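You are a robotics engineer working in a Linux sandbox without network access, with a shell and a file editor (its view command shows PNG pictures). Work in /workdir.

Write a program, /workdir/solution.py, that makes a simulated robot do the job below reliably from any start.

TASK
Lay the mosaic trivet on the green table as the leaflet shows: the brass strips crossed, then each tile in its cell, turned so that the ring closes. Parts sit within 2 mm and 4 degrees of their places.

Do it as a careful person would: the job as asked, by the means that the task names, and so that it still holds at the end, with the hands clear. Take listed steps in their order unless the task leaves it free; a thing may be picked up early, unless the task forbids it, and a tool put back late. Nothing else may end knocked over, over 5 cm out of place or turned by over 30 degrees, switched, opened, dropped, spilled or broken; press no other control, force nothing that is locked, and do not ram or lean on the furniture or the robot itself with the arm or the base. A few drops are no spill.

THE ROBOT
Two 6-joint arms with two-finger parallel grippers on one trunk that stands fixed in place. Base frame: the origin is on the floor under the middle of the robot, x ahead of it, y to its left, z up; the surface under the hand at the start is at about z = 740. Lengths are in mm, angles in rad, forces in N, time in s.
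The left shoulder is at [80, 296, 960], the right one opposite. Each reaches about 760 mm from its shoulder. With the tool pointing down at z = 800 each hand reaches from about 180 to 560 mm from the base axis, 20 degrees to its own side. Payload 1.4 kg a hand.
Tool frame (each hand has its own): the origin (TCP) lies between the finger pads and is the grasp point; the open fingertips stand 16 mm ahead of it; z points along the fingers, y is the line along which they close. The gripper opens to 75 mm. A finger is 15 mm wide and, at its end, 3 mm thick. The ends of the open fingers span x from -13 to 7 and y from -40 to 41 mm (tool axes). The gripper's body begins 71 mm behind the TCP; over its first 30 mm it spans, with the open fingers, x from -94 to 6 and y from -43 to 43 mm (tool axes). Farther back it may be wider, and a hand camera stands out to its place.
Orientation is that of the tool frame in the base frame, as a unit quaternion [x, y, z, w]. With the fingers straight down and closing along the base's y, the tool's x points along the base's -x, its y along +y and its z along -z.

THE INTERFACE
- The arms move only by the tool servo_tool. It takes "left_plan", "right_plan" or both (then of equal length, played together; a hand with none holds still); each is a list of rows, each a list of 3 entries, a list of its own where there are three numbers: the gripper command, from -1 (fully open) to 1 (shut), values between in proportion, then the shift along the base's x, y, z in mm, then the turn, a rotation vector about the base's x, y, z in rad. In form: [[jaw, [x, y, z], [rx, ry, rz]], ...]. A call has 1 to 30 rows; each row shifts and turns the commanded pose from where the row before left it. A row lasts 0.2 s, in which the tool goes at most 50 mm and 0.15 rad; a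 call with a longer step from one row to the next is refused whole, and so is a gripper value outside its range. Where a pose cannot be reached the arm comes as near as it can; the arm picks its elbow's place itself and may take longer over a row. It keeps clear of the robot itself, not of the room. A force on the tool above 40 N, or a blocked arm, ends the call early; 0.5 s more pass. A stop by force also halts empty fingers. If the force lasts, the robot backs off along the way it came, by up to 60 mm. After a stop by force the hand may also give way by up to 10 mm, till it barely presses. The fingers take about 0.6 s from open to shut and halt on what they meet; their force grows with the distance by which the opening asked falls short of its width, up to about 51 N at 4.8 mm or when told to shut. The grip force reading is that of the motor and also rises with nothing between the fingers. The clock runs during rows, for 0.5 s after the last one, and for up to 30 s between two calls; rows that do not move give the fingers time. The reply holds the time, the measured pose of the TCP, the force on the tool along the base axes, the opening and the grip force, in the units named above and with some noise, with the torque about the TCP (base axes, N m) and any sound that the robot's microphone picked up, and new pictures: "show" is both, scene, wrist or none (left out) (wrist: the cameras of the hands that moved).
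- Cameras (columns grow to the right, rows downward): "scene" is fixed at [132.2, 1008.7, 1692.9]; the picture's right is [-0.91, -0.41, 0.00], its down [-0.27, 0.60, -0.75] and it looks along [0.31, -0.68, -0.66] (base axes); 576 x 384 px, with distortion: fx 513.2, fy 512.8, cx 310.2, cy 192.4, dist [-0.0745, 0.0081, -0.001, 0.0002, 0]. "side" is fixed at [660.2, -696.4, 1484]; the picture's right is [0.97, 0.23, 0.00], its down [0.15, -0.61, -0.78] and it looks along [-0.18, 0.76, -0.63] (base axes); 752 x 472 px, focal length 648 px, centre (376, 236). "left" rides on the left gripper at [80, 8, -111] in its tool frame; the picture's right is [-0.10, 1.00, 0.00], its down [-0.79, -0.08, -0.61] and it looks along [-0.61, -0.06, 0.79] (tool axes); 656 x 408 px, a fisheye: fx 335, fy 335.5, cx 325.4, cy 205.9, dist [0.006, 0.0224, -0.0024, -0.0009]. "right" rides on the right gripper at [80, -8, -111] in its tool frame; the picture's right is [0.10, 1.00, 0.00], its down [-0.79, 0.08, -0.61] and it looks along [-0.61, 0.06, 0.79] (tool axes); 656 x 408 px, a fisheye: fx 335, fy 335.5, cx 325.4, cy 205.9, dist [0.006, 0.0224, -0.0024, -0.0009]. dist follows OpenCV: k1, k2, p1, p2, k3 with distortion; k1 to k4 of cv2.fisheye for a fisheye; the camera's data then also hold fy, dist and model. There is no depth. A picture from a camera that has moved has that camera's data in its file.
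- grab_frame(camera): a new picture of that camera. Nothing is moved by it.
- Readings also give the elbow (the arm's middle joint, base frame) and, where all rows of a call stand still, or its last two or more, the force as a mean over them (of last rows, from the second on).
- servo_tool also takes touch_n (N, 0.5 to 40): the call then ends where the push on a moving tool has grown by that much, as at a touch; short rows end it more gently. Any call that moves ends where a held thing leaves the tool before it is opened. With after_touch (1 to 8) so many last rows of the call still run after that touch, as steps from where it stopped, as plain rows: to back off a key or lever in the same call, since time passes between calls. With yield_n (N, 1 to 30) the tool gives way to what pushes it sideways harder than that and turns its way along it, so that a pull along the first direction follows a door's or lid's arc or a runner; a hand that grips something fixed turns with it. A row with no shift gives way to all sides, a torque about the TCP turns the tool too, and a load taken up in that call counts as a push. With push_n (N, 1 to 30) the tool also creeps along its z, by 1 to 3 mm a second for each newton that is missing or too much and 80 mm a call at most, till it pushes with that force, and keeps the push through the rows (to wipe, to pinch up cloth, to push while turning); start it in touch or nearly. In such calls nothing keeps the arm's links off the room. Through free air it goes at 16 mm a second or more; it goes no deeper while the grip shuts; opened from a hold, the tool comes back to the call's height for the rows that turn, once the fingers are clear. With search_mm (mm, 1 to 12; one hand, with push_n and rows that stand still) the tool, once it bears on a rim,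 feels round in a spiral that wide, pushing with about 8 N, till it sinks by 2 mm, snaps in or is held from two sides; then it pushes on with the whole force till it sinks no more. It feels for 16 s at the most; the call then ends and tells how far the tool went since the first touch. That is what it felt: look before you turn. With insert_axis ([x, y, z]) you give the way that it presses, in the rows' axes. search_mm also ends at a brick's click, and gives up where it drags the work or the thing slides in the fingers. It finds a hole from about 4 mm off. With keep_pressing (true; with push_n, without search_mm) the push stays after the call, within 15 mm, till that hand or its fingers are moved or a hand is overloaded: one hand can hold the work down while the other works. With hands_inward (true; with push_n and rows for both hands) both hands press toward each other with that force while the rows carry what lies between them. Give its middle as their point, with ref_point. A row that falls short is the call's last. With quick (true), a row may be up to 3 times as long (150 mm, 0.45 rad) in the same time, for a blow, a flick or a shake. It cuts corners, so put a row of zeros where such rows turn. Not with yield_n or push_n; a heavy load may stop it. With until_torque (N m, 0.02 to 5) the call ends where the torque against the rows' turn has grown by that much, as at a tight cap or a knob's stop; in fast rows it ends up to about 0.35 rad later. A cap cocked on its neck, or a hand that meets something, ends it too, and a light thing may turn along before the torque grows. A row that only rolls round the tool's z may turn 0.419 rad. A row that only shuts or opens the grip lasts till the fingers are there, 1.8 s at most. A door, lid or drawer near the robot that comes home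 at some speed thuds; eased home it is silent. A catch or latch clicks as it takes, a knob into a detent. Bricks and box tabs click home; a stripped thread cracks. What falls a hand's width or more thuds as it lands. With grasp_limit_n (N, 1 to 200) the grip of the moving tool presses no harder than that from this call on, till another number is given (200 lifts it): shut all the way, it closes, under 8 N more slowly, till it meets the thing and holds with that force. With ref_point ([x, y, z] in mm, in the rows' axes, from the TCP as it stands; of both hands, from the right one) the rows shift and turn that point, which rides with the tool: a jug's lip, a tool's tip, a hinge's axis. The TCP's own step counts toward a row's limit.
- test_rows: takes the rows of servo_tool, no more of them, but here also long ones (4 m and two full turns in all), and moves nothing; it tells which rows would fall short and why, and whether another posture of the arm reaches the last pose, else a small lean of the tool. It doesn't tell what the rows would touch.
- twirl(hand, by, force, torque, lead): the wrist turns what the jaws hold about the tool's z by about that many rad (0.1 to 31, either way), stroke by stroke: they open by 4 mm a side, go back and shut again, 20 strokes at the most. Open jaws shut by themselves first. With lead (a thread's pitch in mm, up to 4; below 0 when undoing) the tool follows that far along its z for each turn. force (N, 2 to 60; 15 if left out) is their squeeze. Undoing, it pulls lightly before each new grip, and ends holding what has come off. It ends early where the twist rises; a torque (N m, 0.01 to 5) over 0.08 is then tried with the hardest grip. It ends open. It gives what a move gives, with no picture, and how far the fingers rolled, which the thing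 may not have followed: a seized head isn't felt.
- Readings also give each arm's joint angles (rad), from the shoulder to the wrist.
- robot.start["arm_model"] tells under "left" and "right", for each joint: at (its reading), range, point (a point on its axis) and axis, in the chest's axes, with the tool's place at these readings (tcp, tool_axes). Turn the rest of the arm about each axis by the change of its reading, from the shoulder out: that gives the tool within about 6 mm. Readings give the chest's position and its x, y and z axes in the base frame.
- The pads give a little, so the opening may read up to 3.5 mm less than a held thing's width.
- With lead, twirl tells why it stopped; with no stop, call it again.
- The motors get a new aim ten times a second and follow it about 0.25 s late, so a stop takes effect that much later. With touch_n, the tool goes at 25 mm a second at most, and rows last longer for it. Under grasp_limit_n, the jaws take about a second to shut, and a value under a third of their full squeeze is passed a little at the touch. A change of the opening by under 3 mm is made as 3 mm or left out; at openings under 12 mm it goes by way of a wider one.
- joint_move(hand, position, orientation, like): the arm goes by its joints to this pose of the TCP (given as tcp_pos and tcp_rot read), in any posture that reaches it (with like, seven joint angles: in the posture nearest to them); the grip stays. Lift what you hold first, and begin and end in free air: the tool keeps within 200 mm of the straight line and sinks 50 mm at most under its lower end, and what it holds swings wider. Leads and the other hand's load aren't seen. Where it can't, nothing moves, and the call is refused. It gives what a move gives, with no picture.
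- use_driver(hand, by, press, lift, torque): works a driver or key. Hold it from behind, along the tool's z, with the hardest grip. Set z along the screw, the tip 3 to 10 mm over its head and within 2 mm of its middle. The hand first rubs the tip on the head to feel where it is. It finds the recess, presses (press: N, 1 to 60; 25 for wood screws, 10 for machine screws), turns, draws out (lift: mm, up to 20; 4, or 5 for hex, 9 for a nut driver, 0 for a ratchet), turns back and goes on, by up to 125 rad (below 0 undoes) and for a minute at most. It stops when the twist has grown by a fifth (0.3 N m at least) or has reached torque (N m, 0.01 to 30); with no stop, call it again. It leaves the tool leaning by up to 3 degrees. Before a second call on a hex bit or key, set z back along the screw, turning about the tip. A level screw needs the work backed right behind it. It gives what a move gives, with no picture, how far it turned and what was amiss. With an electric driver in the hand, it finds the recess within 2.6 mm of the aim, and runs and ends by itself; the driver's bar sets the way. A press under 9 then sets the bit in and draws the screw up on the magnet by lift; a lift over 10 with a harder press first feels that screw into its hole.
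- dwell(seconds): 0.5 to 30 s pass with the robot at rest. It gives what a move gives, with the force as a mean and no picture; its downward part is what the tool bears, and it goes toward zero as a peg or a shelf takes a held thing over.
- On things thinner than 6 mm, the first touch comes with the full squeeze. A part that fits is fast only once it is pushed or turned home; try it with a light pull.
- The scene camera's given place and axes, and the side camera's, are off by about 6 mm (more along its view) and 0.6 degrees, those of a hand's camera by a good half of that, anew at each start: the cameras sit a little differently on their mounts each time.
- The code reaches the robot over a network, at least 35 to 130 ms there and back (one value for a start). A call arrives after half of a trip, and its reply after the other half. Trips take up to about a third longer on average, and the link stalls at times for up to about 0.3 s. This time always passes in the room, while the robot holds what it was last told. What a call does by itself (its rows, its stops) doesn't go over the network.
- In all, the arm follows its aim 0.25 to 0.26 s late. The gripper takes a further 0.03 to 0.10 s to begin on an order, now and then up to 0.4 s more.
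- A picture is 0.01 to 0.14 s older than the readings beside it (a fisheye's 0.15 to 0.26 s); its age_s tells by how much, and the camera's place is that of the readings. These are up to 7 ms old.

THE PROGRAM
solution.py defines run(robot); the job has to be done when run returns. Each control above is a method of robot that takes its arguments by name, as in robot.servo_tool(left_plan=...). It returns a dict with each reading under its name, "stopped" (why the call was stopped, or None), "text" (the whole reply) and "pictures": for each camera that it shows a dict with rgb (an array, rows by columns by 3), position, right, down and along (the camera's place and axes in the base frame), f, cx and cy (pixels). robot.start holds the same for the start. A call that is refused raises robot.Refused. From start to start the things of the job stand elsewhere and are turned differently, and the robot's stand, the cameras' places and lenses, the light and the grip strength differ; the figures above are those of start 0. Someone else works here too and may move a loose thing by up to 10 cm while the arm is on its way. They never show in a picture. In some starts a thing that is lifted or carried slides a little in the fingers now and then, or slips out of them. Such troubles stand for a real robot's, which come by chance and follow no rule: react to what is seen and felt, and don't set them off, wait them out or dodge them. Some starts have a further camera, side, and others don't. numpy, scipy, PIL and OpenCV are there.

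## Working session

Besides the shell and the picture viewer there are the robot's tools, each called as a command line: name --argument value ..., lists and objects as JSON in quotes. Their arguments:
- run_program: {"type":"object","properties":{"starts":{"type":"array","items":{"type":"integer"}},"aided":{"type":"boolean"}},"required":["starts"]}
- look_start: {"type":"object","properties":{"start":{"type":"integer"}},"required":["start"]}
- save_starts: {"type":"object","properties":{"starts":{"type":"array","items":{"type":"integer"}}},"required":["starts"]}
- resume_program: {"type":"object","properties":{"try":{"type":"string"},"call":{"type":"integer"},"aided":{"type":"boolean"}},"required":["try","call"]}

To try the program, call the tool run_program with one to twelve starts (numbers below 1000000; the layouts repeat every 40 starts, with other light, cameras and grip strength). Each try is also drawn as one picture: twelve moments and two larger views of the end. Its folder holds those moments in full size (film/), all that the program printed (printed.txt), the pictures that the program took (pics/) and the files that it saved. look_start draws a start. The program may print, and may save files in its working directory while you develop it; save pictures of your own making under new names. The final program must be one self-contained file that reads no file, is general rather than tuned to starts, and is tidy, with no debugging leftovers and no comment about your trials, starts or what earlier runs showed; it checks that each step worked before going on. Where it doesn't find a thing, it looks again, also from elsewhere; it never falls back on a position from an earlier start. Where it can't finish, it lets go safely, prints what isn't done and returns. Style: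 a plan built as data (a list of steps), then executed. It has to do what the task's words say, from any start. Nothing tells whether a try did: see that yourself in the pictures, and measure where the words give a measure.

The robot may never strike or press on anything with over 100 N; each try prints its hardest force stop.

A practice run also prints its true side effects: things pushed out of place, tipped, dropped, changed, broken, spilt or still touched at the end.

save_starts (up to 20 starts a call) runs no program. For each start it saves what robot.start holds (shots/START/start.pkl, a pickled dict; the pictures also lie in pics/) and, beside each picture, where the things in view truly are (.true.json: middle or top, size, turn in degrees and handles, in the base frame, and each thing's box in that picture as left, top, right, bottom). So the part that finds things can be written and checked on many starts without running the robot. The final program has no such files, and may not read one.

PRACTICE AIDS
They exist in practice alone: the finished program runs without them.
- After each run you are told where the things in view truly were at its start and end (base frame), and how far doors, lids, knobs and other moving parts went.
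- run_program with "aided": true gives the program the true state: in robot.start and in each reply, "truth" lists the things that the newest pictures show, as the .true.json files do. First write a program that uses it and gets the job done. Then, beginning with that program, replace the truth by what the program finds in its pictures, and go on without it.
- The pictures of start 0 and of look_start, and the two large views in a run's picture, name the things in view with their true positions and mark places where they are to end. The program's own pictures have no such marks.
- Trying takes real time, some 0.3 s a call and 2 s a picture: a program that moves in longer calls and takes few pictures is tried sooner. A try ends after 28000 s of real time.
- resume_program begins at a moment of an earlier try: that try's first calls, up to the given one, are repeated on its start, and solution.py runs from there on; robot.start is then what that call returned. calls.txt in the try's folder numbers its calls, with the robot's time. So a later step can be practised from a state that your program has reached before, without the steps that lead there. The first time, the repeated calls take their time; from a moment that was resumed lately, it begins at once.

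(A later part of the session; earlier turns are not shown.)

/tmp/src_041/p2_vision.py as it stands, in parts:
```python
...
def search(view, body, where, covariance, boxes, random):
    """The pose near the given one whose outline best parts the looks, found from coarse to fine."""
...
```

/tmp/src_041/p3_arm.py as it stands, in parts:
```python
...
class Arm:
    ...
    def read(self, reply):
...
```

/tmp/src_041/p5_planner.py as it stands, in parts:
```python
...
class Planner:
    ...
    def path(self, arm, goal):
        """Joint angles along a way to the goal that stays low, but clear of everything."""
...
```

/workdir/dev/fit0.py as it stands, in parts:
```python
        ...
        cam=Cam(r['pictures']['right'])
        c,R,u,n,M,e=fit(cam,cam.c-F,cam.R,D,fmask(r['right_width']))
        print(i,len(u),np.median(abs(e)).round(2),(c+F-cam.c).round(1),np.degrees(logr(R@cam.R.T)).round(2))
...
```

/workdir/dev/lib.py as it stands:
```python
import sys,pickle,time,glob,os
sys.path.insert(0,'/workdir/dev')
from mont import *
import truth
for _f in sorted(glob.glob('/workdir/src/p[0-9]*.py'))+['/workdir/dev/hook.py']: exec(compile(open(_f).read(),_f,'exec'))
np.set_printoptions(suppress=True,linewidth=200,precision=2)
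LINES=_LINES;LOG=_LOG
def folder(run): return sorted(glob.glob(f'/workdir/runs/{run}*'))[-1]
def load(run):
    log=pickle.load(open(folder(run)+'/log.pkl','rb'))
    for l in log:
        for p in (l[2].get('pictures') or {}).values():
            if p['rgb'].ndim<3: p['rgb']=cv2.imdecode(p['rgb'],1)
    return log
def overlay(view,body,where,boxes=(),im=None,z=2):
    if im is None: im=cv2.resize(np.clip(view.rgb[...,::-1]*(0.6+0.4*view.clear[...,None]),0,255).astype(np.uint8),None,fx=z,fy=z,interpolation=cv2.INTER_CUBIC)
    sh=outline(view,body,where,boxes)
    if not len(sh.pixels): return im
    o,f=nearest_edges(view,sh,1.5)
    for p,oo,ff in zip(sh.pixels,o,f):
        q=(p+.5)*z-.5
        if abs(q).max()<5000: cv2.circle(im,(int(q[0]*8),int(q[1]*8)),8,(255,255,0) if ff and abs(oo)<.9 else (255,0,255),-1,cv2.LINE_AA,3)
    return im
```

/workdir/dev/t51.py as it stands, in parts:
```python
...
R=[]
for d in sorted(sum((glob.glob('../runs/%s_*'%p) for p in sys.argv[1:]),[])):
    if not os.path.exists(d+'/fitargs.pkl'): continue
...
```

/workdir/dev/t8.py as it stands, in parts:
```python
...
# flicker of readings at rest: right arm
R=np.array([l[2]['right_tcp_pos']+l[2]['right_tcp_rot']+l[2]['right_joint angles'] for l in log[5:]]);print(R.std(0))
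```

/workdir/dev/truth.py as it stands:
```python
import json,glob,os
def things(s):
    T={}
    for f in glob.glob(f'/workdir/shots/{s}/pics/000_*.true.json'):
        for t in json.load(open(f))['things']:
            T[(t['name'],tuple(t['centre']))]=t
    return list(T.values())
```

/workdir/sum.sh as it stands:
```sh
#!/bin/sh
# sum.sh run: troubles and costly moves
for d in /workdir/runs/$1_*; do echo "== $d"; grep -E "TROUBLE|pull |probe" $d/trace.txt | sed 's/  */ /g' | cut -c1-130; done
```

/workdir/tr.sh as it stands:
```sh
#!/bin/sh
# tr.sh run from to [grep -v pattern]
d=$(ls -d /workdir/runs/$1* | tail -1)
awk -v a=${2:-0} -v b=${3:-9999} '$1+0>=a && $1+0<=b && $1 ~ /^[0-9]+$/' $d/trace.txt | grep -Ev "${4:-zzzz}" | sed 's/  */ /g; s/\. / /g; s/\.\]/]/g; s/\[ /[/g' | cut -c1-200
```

run_program --starts '[24,25,27,28,29,54]'

```text
start 24: the program ran to its end; ended at 1527 s after 566 calls; force stops 0; side effects: none; picture: runs/041_start24/film.png
truly, at the start (base frame, mm): brass strip middle [342.0, -145.0, 745.0], turned 73.0 degrees; brass strip middle [474.0, -253.0, 753.0], turned -2.0 degrees; brass strip middle [473.0, -289.0, 753.0], turned -2.0 degrees; brass strip middle [472.0, -325.0, 753.0], turned -2.0 degrees; blue mosaic tile middle [635.0, -287.0, 746.0], turned 171.0 degrees; orange mosaic tile middle [612.0, 102.0, 746.0], turned -86.0 degrees; green mosaic tile middle [339.0, -1.0, 746.0], turned 166.0 degrees; red mosaic tile middle [478.0, -387.0, 746.0], turned -101.0 degrees; black mosaic tile middle [470.0, 141.0, 746.0], turned 125.0 degrees; teal mosaic tile middle [571.0, 223.0, 746.0], turned -168.0 degrees; yellow mosaic tile middle [669.0, -20.0, 746.0], turned -142.0 degrees; purple mosaic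 tile middle [539.0, 57.0, 746.0], turned -174.0 degrees; brown mosaic tile middle [285.0, 109.0, 746.0], turned 167.0 degrees; amber carafe middle [420.0, -480.0, 774.0], turned -90.0 degrees; trivet frame middle [504.0, -90.0, 751.0], turned -90.0 degrees; walnut ring middle [460.0, -604.0, 745.0], turned -86.0 degrees
truly, at the end (base frame, mm): brass strip middle [453.0, -90.0, 757.0], turned 90.0 degrees; brass strip middle [507.0, -90.0, 757.0], turned 90.0 degrees; brass strip middle [480.0, -117.0, 757.0], turned 0.0 degrees; brass strip middle [480.0, -63.0, 757.0], turned 0.0 degrees; blue mosaic tile middle [535.0, -36.0, 758.0], turned -90.0 degrees; orange mosaic tile middle [534.0, -91.0, 758.0], turned -90.0 degrees; green mosaic tile middle [534.0, -144.0, 758.0], turned -90.0 degrees; red mosaic tile middle [479.0, -35.0, 758.0], turned -90.0 degrees; black mosaic tile middle [480.0, -90.0, 758.0], turned 90.0 degrees; teal mosaic tile middle [480.0, -144.0, 758.0], turned -90.0 degrees; yellow mosaic tile middle [426.0, -35.0, 758.0], turned -90.0 degrees; purple mosaic tile middle [426.0, -91.0, 758.0], turned -90.0 degrees; brown mosaic tile middle [426.0, -145.0, 758.0], turned -90.0 degrees; amber carafe middle [420.0, -480.0, 774.0], turned -90.0 degrees; strip holder middle [474.0, -273.0, 747.0], turned -92.0 degrees; grounds glass middle [515.0, -480.0, 774.0], turned -90.0 degrees
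upper strip on the left: the brass strip isn't between the fingers
upper strip on the right: the brass strip isn't between the fingers
The trivet is laid.
calls 567 pictures 169 cpu 324

start 25: the program ran to its end; ended at 1134 s after 410 calls; force stops 0; side effects: none; picture: runs/041_start25/film.png
truly, at the start (base frame, mm): 
truly, at the end (base frame, mm): brass strip middle [507.0, 10.0, 757.0], turned 90.0 degrees; brass strip middle [453.0, 10.0, 757.0], turned 90.0 degrees; brass strip middle [480.0, 37.0, 757.0], turned 0.0 degrees; brass strip middle [480.0, -18.0, 757.0], turned 0.0 degrees; blue mosaic tile middle [534.0, 65.0, 758.0], turned -90.0 degrees; orange mosaic tile middle [534.0, 9.0, 758.0], turned -90.0 degrees; green mosaic tile middle [533.0, -45.0, 758.0], turned -90.0 degrees; red mosaic tile middle [480.0, 64.0, 758.0], turned -90.0 degrees; black mosaic tile middle [480.0, 10.0, 758.0], turned 0.0 degrees; teal mosaic tile middle [479.0, -44.0, 758.0], turned -91.0 degrees; yellow mosaic tile middle [426.0, 64.0, 758.0], turned -90.0 degrees; purple mosaic tile middle [426.0, 9.0, 758.0], turned -90.0 degrees; brown mosaic tile middle [425.0, -45.0, 758.0], turned -90.0 degrees; amber carafe middle [420.0, -380.0, 774.0], turned -90.0 degrees; walnut ring middle [460.0, -504.0, 745.0], turned -86.0 degrees; grounds glass middle [515.0, -380.0, 774.0], turned -90.0 degrees
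The trivet is laid.
calls 411 pictures 109 cpu 245

start 27: the program ran to its end; ended at 1100 s after 395 calls; force stops 0; side effects: none; picture: runs/041_start27/film.png
truly, at the start (base frame, mm): brass strip middle [494.0, -207.0, 745.0], turned -177.0 degrees; brass strip middle [424.0, -285.0, 753.0], turned -6.0 degrees; brass strip middle [420.0, -321.0, 753.0], turned -6.0 degrees; brass strip middle [416.0, -357.0, 753.0], turned -6.0 degrees; blue mosaic tile middle [620.0, -305.0, 746.0], turned 83.0 degrees; orange mosaic tile middle [645.0, 214.0, 746.0], turned -51.0 degrees; green mosaic tile middle [339.0, 39.0, 746.0], turned 170.0 degrees; red mosaic tile middle [609.0, -395.0, 746.0], turned 149.0 degrees; black mosaic tile middle [433.0, 52.0, 746.0], turned -96.0 degrees; teal mosaic tile middle [414.0, 233.0, 746.0], turned -100.0 degrees; yellow mosaic tile middle [679.0, -212.0, 746.0], turned 173.0 degrees; purple mosaic tile middle [650.0, 63.0, 746.0], turned -12.0 degrees; brown mosaic tile middle [544.0, 160.0, 746.0], turned -43.0 degrees; amber carafe middle [420.0, -480.0, 774.0], turned -90.0 degrees; walnut ring middle [460.0, -604.0, 745.0], turned -86.0 degrees; strip holder middle [422.0, -303.0, 747.0], turned -96.0 degrees
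truly, at the end (base frame, mm): brass strip middle [507.0, -90.0, 757.0], turned -90.0 degrees; brass strip middle [453.0, -90.0, 757.0], turned 90.0 degrees; brass strip middle [480.0, -63.0, 757.0], turned 0.0 degrees; brass strip middle [480.0, -118.0, 757.0], turned 0.0 degrees; blue mosaic tile middle [534.0, -35.0, 758.0], turned -90.0 degrees; orange mosaic tile middle [535.0, -91.0, 758.0], turned -90.0 degrees; green mosaic tile middle [535.0, -145.0, 758.0], turned -90.0 degrees; red mosaic tile middle [480.0, -36.0, 758.0], turned -90.0 degrees; black mosaic tile middle [480.0, -90.0, 758.0], turned 180.0 degrees; teal mosaic tile middle [479.0, -145.0, 758.0], turned -90.0 degrees; yellow mosaic tile middle [426.0, -36.0, 758.0], turned -90.0 degrees; purple mosaic tile middle [426.0, -90.0, 758.0], turned -90.0 degrees; brown mosaic tile middle [426.0, -145.0, 758.0], turned -90.0 degrees; amber carafe middle [420.0, -480.0, 774.0], turned -90.0 degrees; strip holder middle [421.0, -309.0, 747.0], turned -96.0 degrees; grounds glass middle [515.0, -480.0, 774.0], turned -90.0 degrees
The trivet is laid.
calls 396 pictures 108 cpu 229

start 28: the program ran to its end; ended at 1120 s after 400 calls; force stops 0; side effects: none; picture: runs/041_start28/film.png
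truly, at the start (base frame, mm): brass strip middle [502.0, -131.0, 753.0], turned -15.0 degrees; brass strip middle [306.0, -32.0, 745.0], turned -64.0 degrees; brass strip middle [484.0, -201.0, 753.0], turned -15.0 degrees; brass strip middle [474.0, -236.0, 753.0], turned -15.0 degrees; blue mosaic tile middle [629.0, -167.0, 746.0], turned 178.0 degrees; orange mosaic tile middle [554.0, 150.0, 746.0], turned 13.0 degrees; green mosaic tile middle [643.0, 155.0, 746.0], turned -153.0 degrees; red mosaic tile middle [657.0, -275.0, 746.0], turned 174.0 degrees; black mosaic tile middle [451.0, 323.0, 746.0], turned -113.0 degrees; teal mosaic tile middle [468.0, 158.0, 746.0], turned -20.0 degrees; yellow mosaic tile middle [655.0, -71.0, 746.0], turned 175.0 degrees; purple mosaic tile middle [308.0, 152.0, 746.0], turned -120.0 degrees; brown mosaic tile middle [563.0, 301.0, 746.0], turned -10.0 degrees; amber carafe middle [420.0, -380.0, 774.0], turned -90.0 degrees; walnut ring middle [460.0, -504.0, 745.0], turned -86.0 degrees; trivet frame middle [505.0, 10.0, 751.0], turned -90.0 degrees
truly, at the end (base frame, mm): brass strip middle [453.0, 10.0, 757.0], turned 90.0 degrees; brass strip middle [507.0, 10.0, 757.0], turned -90.0 degrees; brass strip middle [480.0, 37.0, 757.0], turned 0.0 degrees; brass strip middle [480.0, -17.0, 757.0], turned 0.0 degrees; blue mosaic tile middle [535.0, 65.0, 758.0], turned -90.0 degrees; orange mosaic tile middle [535.0, 11.0, 758.0], turned -90.0 degrees; green mosaic tile middle [534.0, -44.0, 758.0], turned -91.0 degrees; red mosaic tile middle [479.0, 64.0, 758.0], turned -90.0 degrees; black mosaic tile middle [480.0, 10.0, 758.0], turned 180.0 degrees; teal mosaic tile middle [480.0, -44.0, 758.0], turned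 -90.0 degrees; yellow mosaic tile middle [425.0, 65.0, 758.0], turned -90.0 degrees; purple mosaic tile middle [426.0, 11.0, 758.0], turned -90.0 degrees; brown mosaic tile middle [426.0, -45.0, 758.0], turned -90.0 degrees; amber carafe middle [420.0, -380.0, 774.0], turned -90.0 degrees; walnut ring middle [460.0, -504.0, 745.0], turned -86.0 degrees; grounds glass middle [515.0, -380.0, 774.0], turned -90.0 degrees
The trivet is laid.
calls 401 pictures 110 cpu 238

start 29: the program ran to its end; ended at 1199 s after 426 calls; force stops 0; side effects: none; picture: runs/041_start29/film.png
truly, at the start (base frame, mm): brass strip middle [423.0, -70.0, 753.0], turned 19.0 degrees; brass strip middle [435.0, -104.0, 753.0], turned 19.0 degrees; brass strip middle [447.0, -138.0, 753.0], turned 19.0 degrees; brass strip middle [459.0, -172.0, 753.0], turned 19.0 degrees; blue mosaic tile middle [608.0, -65.0, 746.0], turned 3.0 degrees; orange mosaic tile middle [451.0, 360.0, 746.0], turned -20.0 degrees; green mosaic tile middle [337.0, 171.0, 746.0], turned -53.0 degrees; red mosaic tile middle [599.0, -190.0, 746.0], turned 168.0 degrees; black mosaic tile middle [561.0, 358.0, 746.0], turned -177.0 degrees; teal mosaic tile middle [539.0, 265.0, 746.0], turned 71.0 degrees; yellow mosaic tile middle [648.0, 11.0, 746.0], turned -180.0 degrees; purple mosaic tile middle [680.0, 384.0, 746.0], turned -62.0 degrees; brown mosaic tile middle [351.0, 306.0, 746.0], turned -132.0 degrees; amber carafe middle [420.0, -280.0, 774.0], turned -90.0 degrees; walnut ring middle [460.0, -404.0, 745.0], turned -86.0 degrees; trivet frame middle [505.0, 110.0, 751.0], turned -90.0 degrees
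truly, at the end (base frame, mm): brass strip middle [507.0, 110.0, 757.0], turned -90.0 degrees; brass strip middle [453.0, 110.0, 757.0], turned 90.0 degrees; brass strip middle [480.0, 137.0, 757.0], turned 180.0 degrees; brass strip middle [480.0, 83.0, 757.0], turned 0.0 degrees; blue mosaic tile middle [534.0, 165.0, 758.0], turned -90.0 degrees; orange mosaic tile middle [535.0, 109.0, 758.0], turned -90.0 degrees; green mosaic tile middle [534.0, 55.0, 758.0], turned -90.0 degrees; red mosaic tile middle [480.0, 164.0, 758.0], turned -90.0 degrees; black mosaic tile middle [480.0, 110.0, 758.0], turned 180.0 degrees; teal mosaic tile middle [480.0, 56.0, 758.0], turned -90.0 degrees; yellow mosaic tile middle [425.0, 165.0, 758.0], turned -90.0 degrees; purple mosaic tile middle [426.0, 111.0, 758.0], turned -90.0 degrees; brown mosaic tile middle [426.0, 55.0, 758.0], turned -90.0 degrees; amber carafe middle [420.0, -280.0, 774.0], turned -90.0 degrees; walnut ring middle [460.0, -404.0, 745.0], turned -86.0 degrees; grounds glass middle [515.0, -280.0, 774.0], turned -90.0 degrees
black tile: the black tile isn't where it was
The trivet is laid.
calls 427 pictures 132 cpu 274

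start 54: the program ran to its end; ended at 1618 s after 542 calls; force stops 0; side effects: none; picture: runs/041_start54/film.png
truly, at the start (base frame, mm): brass strip middle [320.0, -57.0, 745.0], turned -65.0 degrees; brass strip middle [518.0, -165.0, 745.0], turned -8.0 degrees; brass strip middle [459.0, -250.0, 753.0], turned -3.0 degrees; brass strip middle [457.0, -286.0, 753.0], turned -3.0 degrees; blue mosaic tile middle [610.0, -261.0, 746.0], turned 0.0 degrees; orange mosaic tile middle [376.0, 105.0, 746.0], turned 57.0 degrees; green mosaic tile middle [573.0, 251.0, 746.0], turned 179.0 degrees; red mosaic tile middle [485.0, -346.0, 746.0], turned -173.0 degrees; black mosaic tile middle [495.0, 110.0, 746.0], turned 22.0 degrees; teal mosaic tile middle [631.0, 170.0, 746.0], turned -75.0 degrees; yellow mosaic tile middle [640.0, -338.0, 746.0], turned 153.0 degrees; purple mosaic tile middle [665.0, -148.0, 746.0], turned -104.0 degrees; brown mosaic tile middle [223.0, 140.0, 746.0], turned 155.0 degrees; amber carafe middle [420.0, -430.0, 774.0], turned -90.0 degrees; walnut ring middle [460.0, -554.0, 745.0], turned -86.0 degrees; grounds glass middle [515.0, -430.0, 774.0], turned -90.0 degrees
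truly, at the end (base frame, mm): brass strip middle [507.0, -40.0, 757.0], turned -90.0 degrees; brass strip middle [453.0, -40.0, 757.0], turned 90.0 degrees; brass strip middle [480.0, -13.0, 757.0], turned 0.0 degrees; brass strip middle [480.0, -68.0, 757.0], turned 0.0 degrees; blue mosaic tile middle [534.0, 15.0, 758.0], turned -90.0 degrees; orange mosaic tile middle [535.0, -41.0, 758.0], turned -90.0 degrees; green mosaic tile middle [535.0, -95.0, 758.0], turned -90.0 degrees; red mosaic tile middle [480.0, 14.0, 758.0], turned -89.0 degrees; black mosaic tile middle [480.0, -40.0, 758.0], turned 0.0 degrees; teal mosaic tile middle [480.0, -94.0, 758.0], turned -90.0 degrees; yellow mosaic tile middle [426.0, 15.0, 758.0], turned -90.0 degrees; purple mosaic tile middle [425.0, -40.0, 758.0], turned -90.0 degrees; brown mosaic tile middle [425.0, -95.0, 758.0], turned -90.0 degrees; amber carafe middle [420.0, -430.0, 774.0], turned -90.0 degrees; grounds glass middle [515.0, -430.0, 774.0], turned -90.0 degrees; strip holder middle [466.0, -230.0, 747.0], turned -94.0 degrees
lower strip near the handle: the brass strip isn't between the fingers
lower strip near the handle: the brass strip isn't between the fingers
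The trivet is laid.
calls 543 pictures 166 cpu 376
```

```bash
cd /workdir; ./sum.sh 041; for r in 041_start24 041_start54; do echo == $r; grep -n TROUBLE runs/$r/trace.txt | cut -d: -f1 | while read n; do head -$n runs/$r/trace.txt | grep -Ev 'glide|frame sup' | tail -7 | sed 's/  */ /g' | cut -c1-150; echo; done; done; cd dev; python t45.py 041 | cut -c1-200
```

```text
== /workdir/runs/041_start24
 95 TROUBLE the brass strip isn't between the fingers 
197 TROUBLE the brass strip isn't between the fingers 
256 probe -6 0.0 8.7 [-1.3 0.6 -0.3] [-0.1 -0.1 0.1]
259 probe -2 0.0 8.7 [-0.2 0. 0.6] [-0.1 -0.1 0.1]
262 probe 2 0.0 8.7 [ 0.7 -1.1 -0. ] [0.1 0.2 0.1]
265 probe 6 1.7 8.7 [ 0.3 -0.4 0.2] [0.3 0.2 0.5]
268 probe 10 1.7 8.7 [-1.2 -1.1 -1.3] [ 0.2 -0.3 0.4]
== /workdir/runs/041_start25
== /workdir/runs/041_start27
== /workdir/runs/041_start28
== /workdir/runs/041_start29
155 TROUBLE the black tile isn't where it was 
== /workdir/runs/041_start54
 33 TROUBLE the brass strip isn't between the fingers 
 94 TROUBLE the brass strip isn't between the fingers 
== 041_start24
 87 align [ 4.3 0.7 0.7 -0. ]
 88 align [ 3.8 0.7 1. -0.1]
 89 align [ 2.6 -0.4 0.8 -0.1]
 90 align [ 2.3 -0.3 -0.4 -0.1]
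 91 went lead [7. 0.8 6.9] [ 6.3 0.4 13.6] [ 0.3 -4.6 -0.2] [-1. 0.] 1.7
 92 went lead [0.8 0.6 3.6] [0.8 0.1 4.6] [ 0.3 -0.7 -0.3] [-1. 0.] 1.7
 95 TROUBLE the brass strip isn't between the fingers 

188 move brass strip right cost 6.3 True lean 10 back 1 twist 0 from [ 300. -170.] to [420. 0.]
192 part sup 0.90 vis 1.00 [ 0.2 1.3 -0.8] [-0. -0.1 0. ]
195 part sup 0.00 vis 0.00 [0. 0. 0.] [0. 0. 0.]
195 align [ 1.2 -0.2 -2. 0.1]
196 touch -1.8 [-0.1 -1.9 -1.8]
197 width 0.0
197 TROUBLE the brass strip isn't between the fingers 

== 041_start54
 29 touch 7.4 [-2.4 0.4 7.4]
 30 part sup 0.79 vis 1.00 [-4.2 -0.4 -0.3] [0. 0.1 0. ]
 30 align [ 2.1 0.3 -2.6 0.2]
 31 align [-3.5 -1. -1.8 0. ]
 32 align [-0.3 -0.2 -0.2 -0.2]
 33 width 0.0
 33 TROUBLE the brass strip isn't between the fingers 

 83 went lead [ 6. -1.6 9.2] [ 6.1 -1.7 10.7] [ 1. -1.2 -0.1] [-0. -1.] 1.4
 86 held sup 0.97 vis 0.37 [-0. 0.6 -0.1] [ 0. -0.1 2.1]
 88 align [0.8 2.7 1. 0.3]
 89 align [-0.6 -0.4 -1.3 -0.1]
 90 went lead [0.3 4.4 7.6] [ 0.2 3.9 13.1] [ 3.8 -0.4 0. ] [-0. -1.] 1.4
 91 went lead [ 9.8 -0.9 9.2] [ 9.9 -1. 10.7] [ 1. -1.9 -0.2] [-0. -1.] 1.4
 94 TROUBLE the brass strip isn't between the fingers 

54 [ 0  1  7 19 15  9  2  1  0]
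041_start24 479 yellow 10 0 2 [1.1 0.4 1.3] [-0.9 -0.9 -0. ] [-1.  1.] [4.4, 0.8] 0
041_start24 501 green 10 0 2 [ 1.  -0.4  4.8] [0.6 0.4 0.1] [ 1. -1.] [0.9] 0
041_start24 522 blue 28 0 5 [1.2 0.6 2.7] [1.1 0.3 0.3] [ 1. -1.] [1.5] 0
041_start25 220 red 10 0 2 [-0.3  1.1  1.8] [-0.9 -0.8 -0. ] [-1.  1.] [2.3, 0.7] 0
041_start27 256 orange 20 0 4 [ 1.9 -2.2  2.2] [ 0.6 -1.1 -0.2] [-1. -1.] [1.3] 0
041_start27 308 yellow 35 12 2 [0.2 0.2 4.7] [ 1.1 -0.8 -0.1] [-1. -1.] [2.2, 1.3] 0
041_start28 207 red 27 0 2 [1.3 0.4 6. ] [0.6 0.4 0.1] [ 1. -1.] [1.3] 0
041_start28 300 yellow 10 0 2 [-0.7 -0.4  5.1] [-0.6 -0.9 -0.3] [-1.  1.] [1.3] 0
041_start29 272 orange 20 0 2 [-0.8 -2.5  2.8] [ 0.4 -0.8  0. ] [-1. -1.] [2.6, 0.6] 0
041_start29 337 yellow 10 0 3 [-0.3  1.4  3.4] [-0.5 -0.5 -0. ] [-1.  1.] [1.0] 0
041_start54 254 black 28 0 2 [-0.1 -2.3  5.3] [ 0.3 -0.6  0. ] [-1. -1.] [0.8] 0
041_start54 379 orange 28 0 2 [ 1.3 -1.5  3.4] [ 0.6 -1.   0.1] [-1. -1.] [2.4, 0.9] 0
```

```bash
cd /workdir; ./tr.sh 041_start54 20 34 'frame sup|tiles|errors|strip\?' | cut -c1-170; echo; ./tr.sh 041_start54 56 95 'frame sup|tiles|errors|strip\?|glide' | cut -c1-170; echo; ./tr.sh 041_start24 72 125 'frame sup|tiles|errors|glide' | cut -c1-170; python dev/pics2.py 041s54:26,30,84,86,92 041s24:93,95,195 z=0.9 c=2
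```

```text
 20 frame 9 [480 -42.5 752 ] 0.03801668229695542 [74.4 17.1 -10.2 -4.1]
 20 strips [[521.0, -169.0, 744.0], [321.0, -60.0, 744.0], [459.0, -252.0, 753.0], [456.0, -289.0, 759.0]]
 20 STEP lower strip near the handle
 23 side 0.70 0.63
 23 side sup 0.70 vis 1.00 notch 1.70 [517.7 -166.7 745.4] [0.6 0.6]
 23 move brass strip right cost 19.3 True lean 20 back 12 twist 0 from [518 -167] to [507 -42]
 26 part sup 0.86 vis 1.00 [0.4 2.1 -0.8] [0 0.1 0.7]
 28 glide [2 -4 12 -12 -0 -1] [-0.9 0.8 -0.9] [0 0 0 0 0 0]
 29 touch 7.4 [-2.4 0.4 7.4]
 30 part sup 0.79 vis 1.00 [-4.2 -0.4 -0.3] [0 0.1 0 ]
 30 align [2.1 0.3 -2.6 0.2]
 31 glide [1 -2 11 -0 -1 1] [-3.5 -0.4 -1.8] [-1 2 -7 7 0 0]
 31 align [-3.5 -1 -1.8 0 ]
 32 glide [0 2 -3 4 1 3] [-0.3 -0.1 -0.2] [-2 3 -11 7 0 -0]
 32 align [-0.3 -0.2 -0.2 -0.2]
 33 width 0.0
 33 TROUBLE the brass strip isn't between the fingers 

 58 side 0.69 0.68
 58 side sup 0.69 vis 1.00 notch 0.96 [518.5 -165.9 744.9] [0.4 0.5]
 58 move brass strip right cost 21.8 True lean 28 back 8 twist 0 from [519 -166] to [506 -42]
 61 part sup 0.79 vis 1.00 [0.5 2.4 0.4] [0 -0.1 0.6]
 64 touch 7.1 [4.1 1.9 7 ]
 65 part sup 0.66 vis 1.00 [-5.5 -1.3 -0.1] [0 -0 -0]
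 65 align [9.8 3.8 -2.6 -0.2]
 66 align [-1.4 -0.6 -1.7 -0.1]
 67 width 1.2
 70 held sup 0.96 vis 0.34 [5.4 -0.7 -0.1] [0 -0 -0.5]
 72 align [0.3 2.2 -1.7 0 ]
 73 align [0.8 0.8 0.8 0.1]
 74 went lead [2.7 2.8 7.5] [2.5 2.3 13.2] [3.9 -0.6 0.1] [-0 -1] 1.4
 75 went lead [5.7 1.9 9.6] [5.7 1.7 11.6] [1.4 -1.5 -0.1] [-0 -1] 1.4
 78 held sup 0.93 vis 0.38 [-5.4 0.2 -0.4] [0 -0.2 0.3]
 80 align [-1.5 2.4 -2.2 0 ]
 81 align [-0.2 0.6 -1.1 -0.1]
 82 went lead [-0.4 2.6 7.6] [-0.1 2.1 12.7] [3.6 -0.4 -0.2] [-0 -1] 1.4
 83 went lead [6 -1.6 9.2] [6.1 -1.7 10.7] [1 -1.2 -0.1] [-0 -1] 1.4
 86 held sup 0.97 vis 0.37 [-0 0.6 -0.1] [0 -0.1 2.1]
 88 align [0.8 2.7 1 0.3]
 89 align [-0.6 -0.4 -1.3 -0.1]
 90 went lead [0.3 4.4 7.6] [0.2 3.9 13.1] [3.8 -0.4 0 ] [-0 -1] 1.4
 91 went lead [9.8 -0.9 9.2] [9.9 -1 10.7] [1 -1.9 -0.2] [-0 -1] 1.4
 94 TROUBLE the brass strip isn't between the fingers 

 73 side 0.92 0.85
 73 side sup 0.92 vis 1.00 notch -2.15 [470 -291.8 753.4] [0.1 -1.1]
 73 move brass strip right cost 2.7 True lean 10 back 14 twist 0 from [470 -292] to [479 -63]
 76 part sup 0.94 vis 1.00 [1.2 1.1 -1.1] [0 0.1 -0.8]
 79 touch 0.1 [-1.7 -0.2 0.1]
 80 part sup 0.86 vis 0.95 [-0.7 0.8 0 ] [0 -0.1 0.2]
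 80 align [-1.2 -1.1 -3 0.1]
 81 align [0.5 -0.8 -1.5 -0.1]
 82 width 2.0
 85 held sup 0.81 vis 0.35 [2.6 0.6 -0.1] [-0 -0.2 1 ]
 87 align [4.3 0.7 0.7 -0 ]
 88 align [3.8 0.7 1 -0.1]
 89 align [2.6 -0.4 0.8 -0.1]
 90 align [2.3 -0.3 -0.4 -0.1]
 91 went lead [7 0.8 6.9] [6.3 0.4 13.6] [0.3 -4.6 -0.2] [-1 0] 1.7
 92 went lead [0.8 0.6 3.6] [0.8 0.1 4.6] [0.3 -0.7 -0.3] [-1 0] 1.7
 95 TROUBLE the brass strip isn't between the fingers 
117 frame again True [479.7 -92 751.7] -0.15660377260500602
117 strip? 0.72 0.75 0.90 [470.1 -328.7 754 ] [[72, 90], [27, 84]]
117 strip? 0.01 0.44 0.28 [627.9 162.1 753 ] [[20, 20], [28, 20]]
117 strip? 0.31 0.36 0.88 [487 -62.4 753.4] [[75, 44], [88, 94]]
117 strip? 0.01 0.26 0.30 [604.5 -22.9 762.8] [[30, 15], [24, 20]]
117 strip? 0.00 0.23 0.17 [584.3 -31.6 761.4] [[16, 7], [17, 13]]
117 strip? 0.00 0.23 0.21 [581.1 -56.2 762.1] [[14, 20], [19, 21]]
117 strip? 0.00 0.22 0.11 [597.7 84.3 752.9] [[10, 11], [10, 10]]
117 strips [[470.0, -329.0, 754.0], [487.0, -62.0, 753.0]]
120 SEAT sup 0.40 vis 0.95 [-2.3 3.3 6.3] [-0 0.6 -0.4] [2.3 4 7.2]
123 SEAT sup 0.23 vis 0.85 [0.6 0.1 5.2] [0 3.2 -0.2] [1 0.3 9.9]
```

View /workdir/view/a.png

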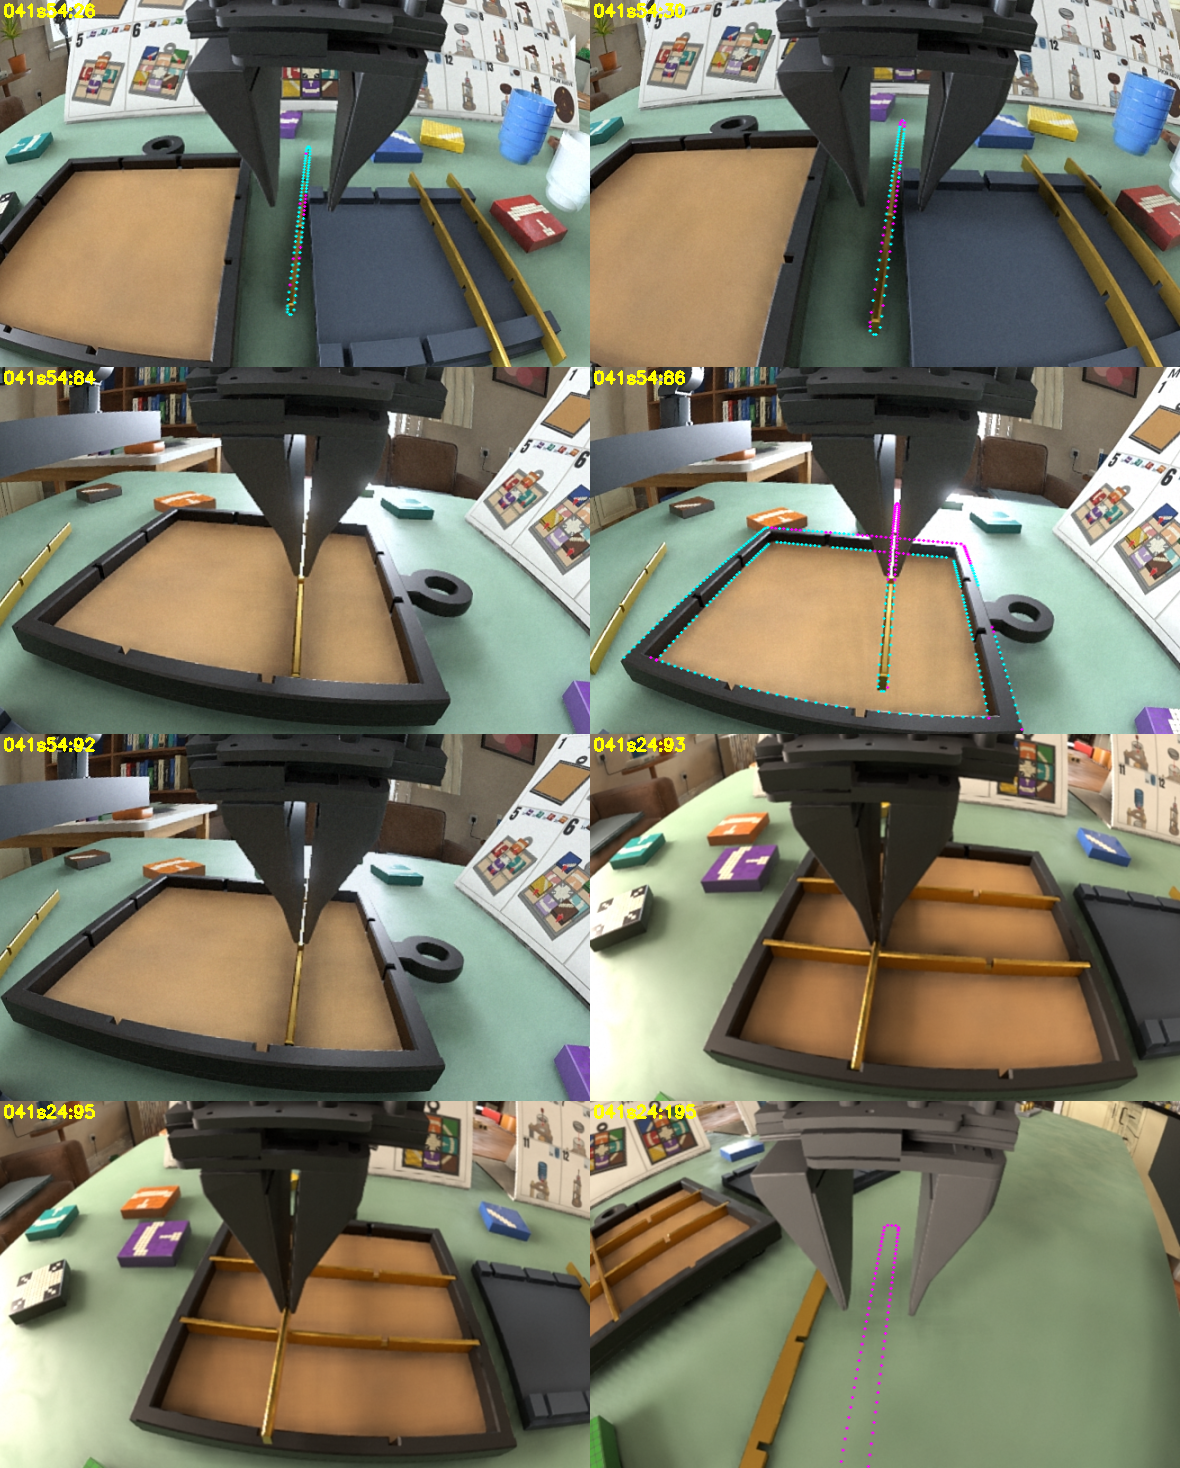

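```bash
cd /workdir/dev; cat > t55.py <<'E'
from lib import *
import re
R=[]
for d in sorted(sum((glob.glob('../runs/%s_*'%p) for p in ('033','034','040','041')),[])):
    if not os.path.exists(d+'/trace.txt'): continue
    T=[l for l in open(d+'/trace.txt').read().split('\n') if 'glide' not in l and 'frame sup' not in l]
    for i,l in enumerate(T):
        if ' touch ' in l and 'align' not in T[i-1]:
            w=next(x for x in T[i:] if 'width' in x or 'TROUBLE' in x); m=next(x for x in T[i::-1] if ' move ' in x)
            R.append((float(l.split()[2]),d[8:],l.split()[0],w.split()[-1],re.search(r'cost (\S+)',m).group(1),m.split('twist')[1]))
R.sort(); print(np.percentile([r[0] for r in R],[0,5,25,50,75,95,100]),len(R))
for r in R[:4]+R[-8:]: print(r)
print([r for r in R if float(r[4])>9])
L=pickle.load(open(folder('041_start24')+'/log.pkl','rb'))
for n in range(90,98): print(n,L[n][2]['right_width'],L[n][2]['right_gripper_force'],L[n][2]['right_wrist_force'],L[n][2]['right_tcp_pos'],L[n][2]['text'][:100].replace('\n',' | '))
E
python t55.py; cd ..; ./tr.sh 041_start24 123 196 'frame sup|tiles|errors|glide|align' | cut -c1-170
```

```text
[-5.4  -1.7  -0.9  -0.2   0.4   2.24 16.  ] 100
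(-5.4, '041_start28', '29', '2.0', '4.3', ' 0 from [ 504. -133.] to [ 340. -240.]')
(-3.9, '034_start0', '107', '1.7', '4.5', ' 0 from [ 510. -130.] to [531.  83.]')
(-3.9, '034_start17', '76', '1.9', '2.4', ' 0 from [ 307. -177.] to [455.  10.]')
(-1.8, '034_start17', '100', '1.9', '3.7', ' 0 from [ 498. -199.] to [481.  38.]')
(1.2, '041_start29', '29', '1.7', '0.5', ' 0 from [421. -72.] to [509. 110.]')
(1.8, '033_start13', '122', '1.9', '4.6', ' 0 from [ 455. -337.] to [480. -63.]')
(2.1, '034_start7', '90', '1.7', '1.0', ' 0 from [345. 120.] to [558. -91.]')
(4.9, '034_start14', '67', '2.1', '4.0', ' 0 from [531. -42.] to [506. -42.]')
(7.1, '041_start54', '64', '1.2', '21.8', ' 0 from [ 519. -166.] to [506. -42.]')
(7.4, '041_start54', '29', '0.0', '19.3', ' 0 from [ 518. -167.] to [507. -42.]')
(7.6, '034_start14', '29', '1.5', '18.8', ' 0 from [ 519. -167.] to [508. -43.]')
(16.0, '040_start20', '113', '1.8', '0.3', ' 0 from [ 318. -171.] to [461.   3.]')
[(-1.2, '034_start9', '65', '1.9', '10.6', ' 0 from [ 475. -161.] to [ 340. -240.]'), (-0.6, '041_start28', '131', '2.0', '9.3', ' 0 from [ 470. -238.] to [480. -17.]'), (7.1, '041_start54', '64', '1.2', '21.8', ' 0 from [ 519. -166.] to [506. -42.]'), (7.4, '041_start54', '29', '0.0', '19.3', ' 0 from [ 518. -167.] to [507. -42.]'), (7.6, '034_start14', '29', '1.5', '18.8', ' 0 from [ 519. -167.] to [508. -43.]')]
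90 1.7 56.8 [-0.6, -0.3, 0.3] [465.2, -59.3, 789.1] time: 255.2 | left_tcp_pos: [270.6, 377.4, 939.9] | left_tcp_rot: [-0.097, 0.995, -0.012, -0.001] | left_w
91 1.7 56.8 [-1.2, -0.5, 0.7] [467.3, -58.6, 782.1] time: 258.7 | left_tcp_pos: [270.6, 377.5, 939.9] | left_tcp_rot: [-0.097, 0.995, -0.012, -0.001] | left_w
92 1.7 57.0 [0.7, 0.1, 4.4] [462.6, -58.8, 774.1] time: 264.9 | left_tcp_pos: [270.7, 377.4, 939.9] | left_tcp_rot: [-0.097, 0.995, -0.012, -0.001] | left_w
93 1.7 57.5 [0.2, -0.5, 4.1] [462.6, -58.8, 774.1] time: 265.7 | left_tcp_pos: [270.7, 377.4, 939.9] | left_tcp_rot: [-0.097, 0.995, -0.012, -0.001] | left_w
94 1.7 56.7 [-0.6, -0.4, -0.9] [458.3, -62.2, 790.5] time: 267.5 | left_tcp_pos: [270.7, 377.5, 939.9] | left_tcp_rot: [-0.097, 0.995, -0.012, -0.001] | left_w
95 1.7 57.0 [-0.1, 0.1, 0.1] [457.9, -61.7, 790.7] time: 268.3 | left_tcp_pos: [270.7, 377.5, 939.9] | left_tcp_rot: [-0.097, 0.995, -0.012, -0.001] | left_w
96 15.7 0.1 [0.8, -0.3, -0.8] [457.9, -61.7, 792.0] time: 269.3 | left_tcp_pos: [270.7, 377.5, 939.9] | left_tcp_rot: [-0.097, 0.995, -0.012, -0.001] | left_w
97 15.7 0.1 [-0.6, -0.5, -0.9] [453.0, -64.5, 821.7] time: 271.1 | left_tcp_pos: [270.7, 377.5, 939.9] | left_tcp_rot: [-0.097, 0.995, -0.012, -0.001] | left_w
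123 SEAT sup 0.23 vis 0.85 [0.6 0.1 5.2] [0 3.2 -0.2] [1 0.3 9.9]
126 SEAT sup 0.86 vis 0.79 [-0 -0.3 2.5] [-0 -0.1 0.2] [0 0.6 2.6]
126 move brass strip left cost 3.2 False lean 31 back 2 twist 0 from [487 -62] to [305 -180]
129 part sup 0.73 vis 0.80 [-3 -1 2.6] [-0 0.3 -0.2]
132 part sup 0.70 vis 0.77 [5.9 1.9 0.6] [0.1 -0.4 0.7]
134 touch -5.9 [1.4 -1.8 -6 ]
135 width 9.0
144 side 0.99 0.63
144 side sup 0.99 vis 1.00 notch 2.50 [300 -170 742.2] [0.1 57.3]
146 side 0.91 0.84
146 side sup 0.91 vis 1.00 notch -2.09 [470.1 -329 753.7] [0.4 -1.2]
146 move brass strip right cost 4.8 False lean 10 back 14 twist 0 from [470 -329] to [410 60]
149 part sup 0.93 vis 1.00 [0.7 1.1 -1.4] [-0 0.2 -1 ]
152 touch 0.2 [-0.1 -2.1 0.2]
153 part sup 0.84 vis 0.98 [-0.1 0.7 0.1] [0 -0.2 0 ]
155 width 2.0
164 side 0.78 0.83
164 side sup 0.78 vis 1.00 notch -2.91 [420 59 747.8] [-4.1 2.1]
164 move brass strip left cost 0.7 True lean 28 back 8 twist 0 from [420 59] to [480 -65]
168 part sup 0.68 vis 1.00 [-3.9 -1.3 -2.7] [0 0.1 -4.5]
171 touch 0.4 [-1.1 1.8 0.4]
172 part sup 0.73 vis 1.00 [0.1 1.4 -0.3] [-0 0.2 0.3]
174 width 1.7
177 held sup 0.62 vis 0.39 [4.6 -0.2 1.6] [-0 3 -0.6]
181 went lead [2.9 -0.2 1.8] [2.4 -0.1 7.1] [-0 -3.6 0.1] [-1 0] 1.7
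182 went lead [1.9 -0.2 -3.8] [1.7 0.2 -1.9] [-0.3 -1.3 0.3] [-1 0] 1.7
188 SEAT sup 0.94 vis 0.88 [0 1.3 0.8] [-0 -0.1 -0.1] [0 1.4 0.9]
188 STEP upper strip on the right
188 move brass strip right cost 6.3 True lean 10 back 1 twist 0 from [300 -170] to [420 0]
192 part sup 0.90 vis 1.00 [0.2 1.3 -0.8] [-0 -0.1 0 ]
195 part sup 0.00 vis 0.00 [0 0 0] [0 0 0]
196 touch -1.8 [-0.1 -1.9 -1.8]
```

```bash
cd /workdir/dev; cat > t56.py <<'E'
from lib import *
import re
for d in sorted(sum((glob.glob('../runs/%s_*'%p) for p in ('02[5-9]','03[0-4]','040','041')),[])):
    if not os.path.exists(d+'/trace.txt'): continue
    T=[l for l in open(d+'/trace.txt').read().split('\n') if 'glide' not in l and 'frame sup' not in l]
    L=None
    for i,l in enumerate(T):
        if 'TROUBLE' in l and ('between' in l or 'left the' in l or 'held' in l):
            L=L or pickle.load(open(d+'/log.pkl','rb')); n=int(l.split()[0])
            print(d[8:],n,L[n][2]['left_width'],L[n][2]['right_width'],l.split('TROUBLE')[1][:90],'|',' '.join(T[i-1].split())[:60])
E
python t56.py
```

```text
029_start15 79 0.0 75.0  stopped in row 19 (left hand): the held thing left the tool; the commanded pose is now th | 79 STOPPED stopped in row 19 (left hand): the held thing lef
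030_start12 217 38.9 63.8  stopped in row 8 (left hand): the held thing left the tool; the commanded pose is now the | 217 STOPPED stopped in row 8 (left hand): the held thing lef
030_start12 292 0.0 75.0  stopped in row 7 (left hand): the held thing left the tool; the commanded pose is now the | 292 STOPPED stopped in row 7 (left hand): the held thing lef
033_start2 378 63.8 0.0  stopped in row 7 (right hand): the held thing left the tool; the commanded pose is now th | 378 STOPPED stopped in row 7 (right hand): the held thing le
033_start8 254 0.0 74.6  stopped in row 7 (left hand): the held thing left the tool; the commanded pose is now the | 254 STOPPED stopped in row 7 (left hand): the held thing lef
034_start14 34 75.0 0.0  stopped in row 18 (right hand): the held thing left the tool; the commanded pose is now t | 34 STOPPED stopped in row 18 (right hand): the held thing le
034_start14 142 74.5 0.0  stopped in row 12 (right hand): the held thing left the tool; the commanded pose is now t | 142 STOPPED stopped in row 12 (right hand): the held thing l
034_start16 357 75.0 0.0  the orange tile isn't between the fingers  | 357 width 0.0
034_start7 204 75.0 0.0  stopped in row 6 (right hand): the held thing left the tool; the commanded pose is now th | 204 STOPPED stopped in row 6 (right hand): the held thing le
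034_start9 33 75.0 0.0  stopped in row 6 (right hand): the held thing left the tool; the commanded pose is now th | 33 STOPPED stopped in row 6 (right hand): the held thing lef
034_start9 409 64.3 0.0  stopped in row 7 (right hand): the held thing left the tool; the commanded pose is now th | 409 STOPPED stopped in row 7 (right hand): the held thing le
041_start24 95 75.0 1.7  the brass strip isn't between the fingers  | 92 went lead [0.8 0.6 3.6] [0.8 0.1 4.6] [ 0.3 -0.7 -0.3] [-
041_start24 197 75.0 0.0  the brass strip isn't between the fingers  | 197 width 0.0
041_start54 33 74.9 0.0  the brass strip isn't between the fingers  | 33 width 0.0
041_start54 94 74.9 1.4  the brass strip isn't between the fingers  | 91 went lead [ 9.8 -0.9 9.2] [ 9.9 -1. 10.7] [ 1. -1.9 -0.2]
```

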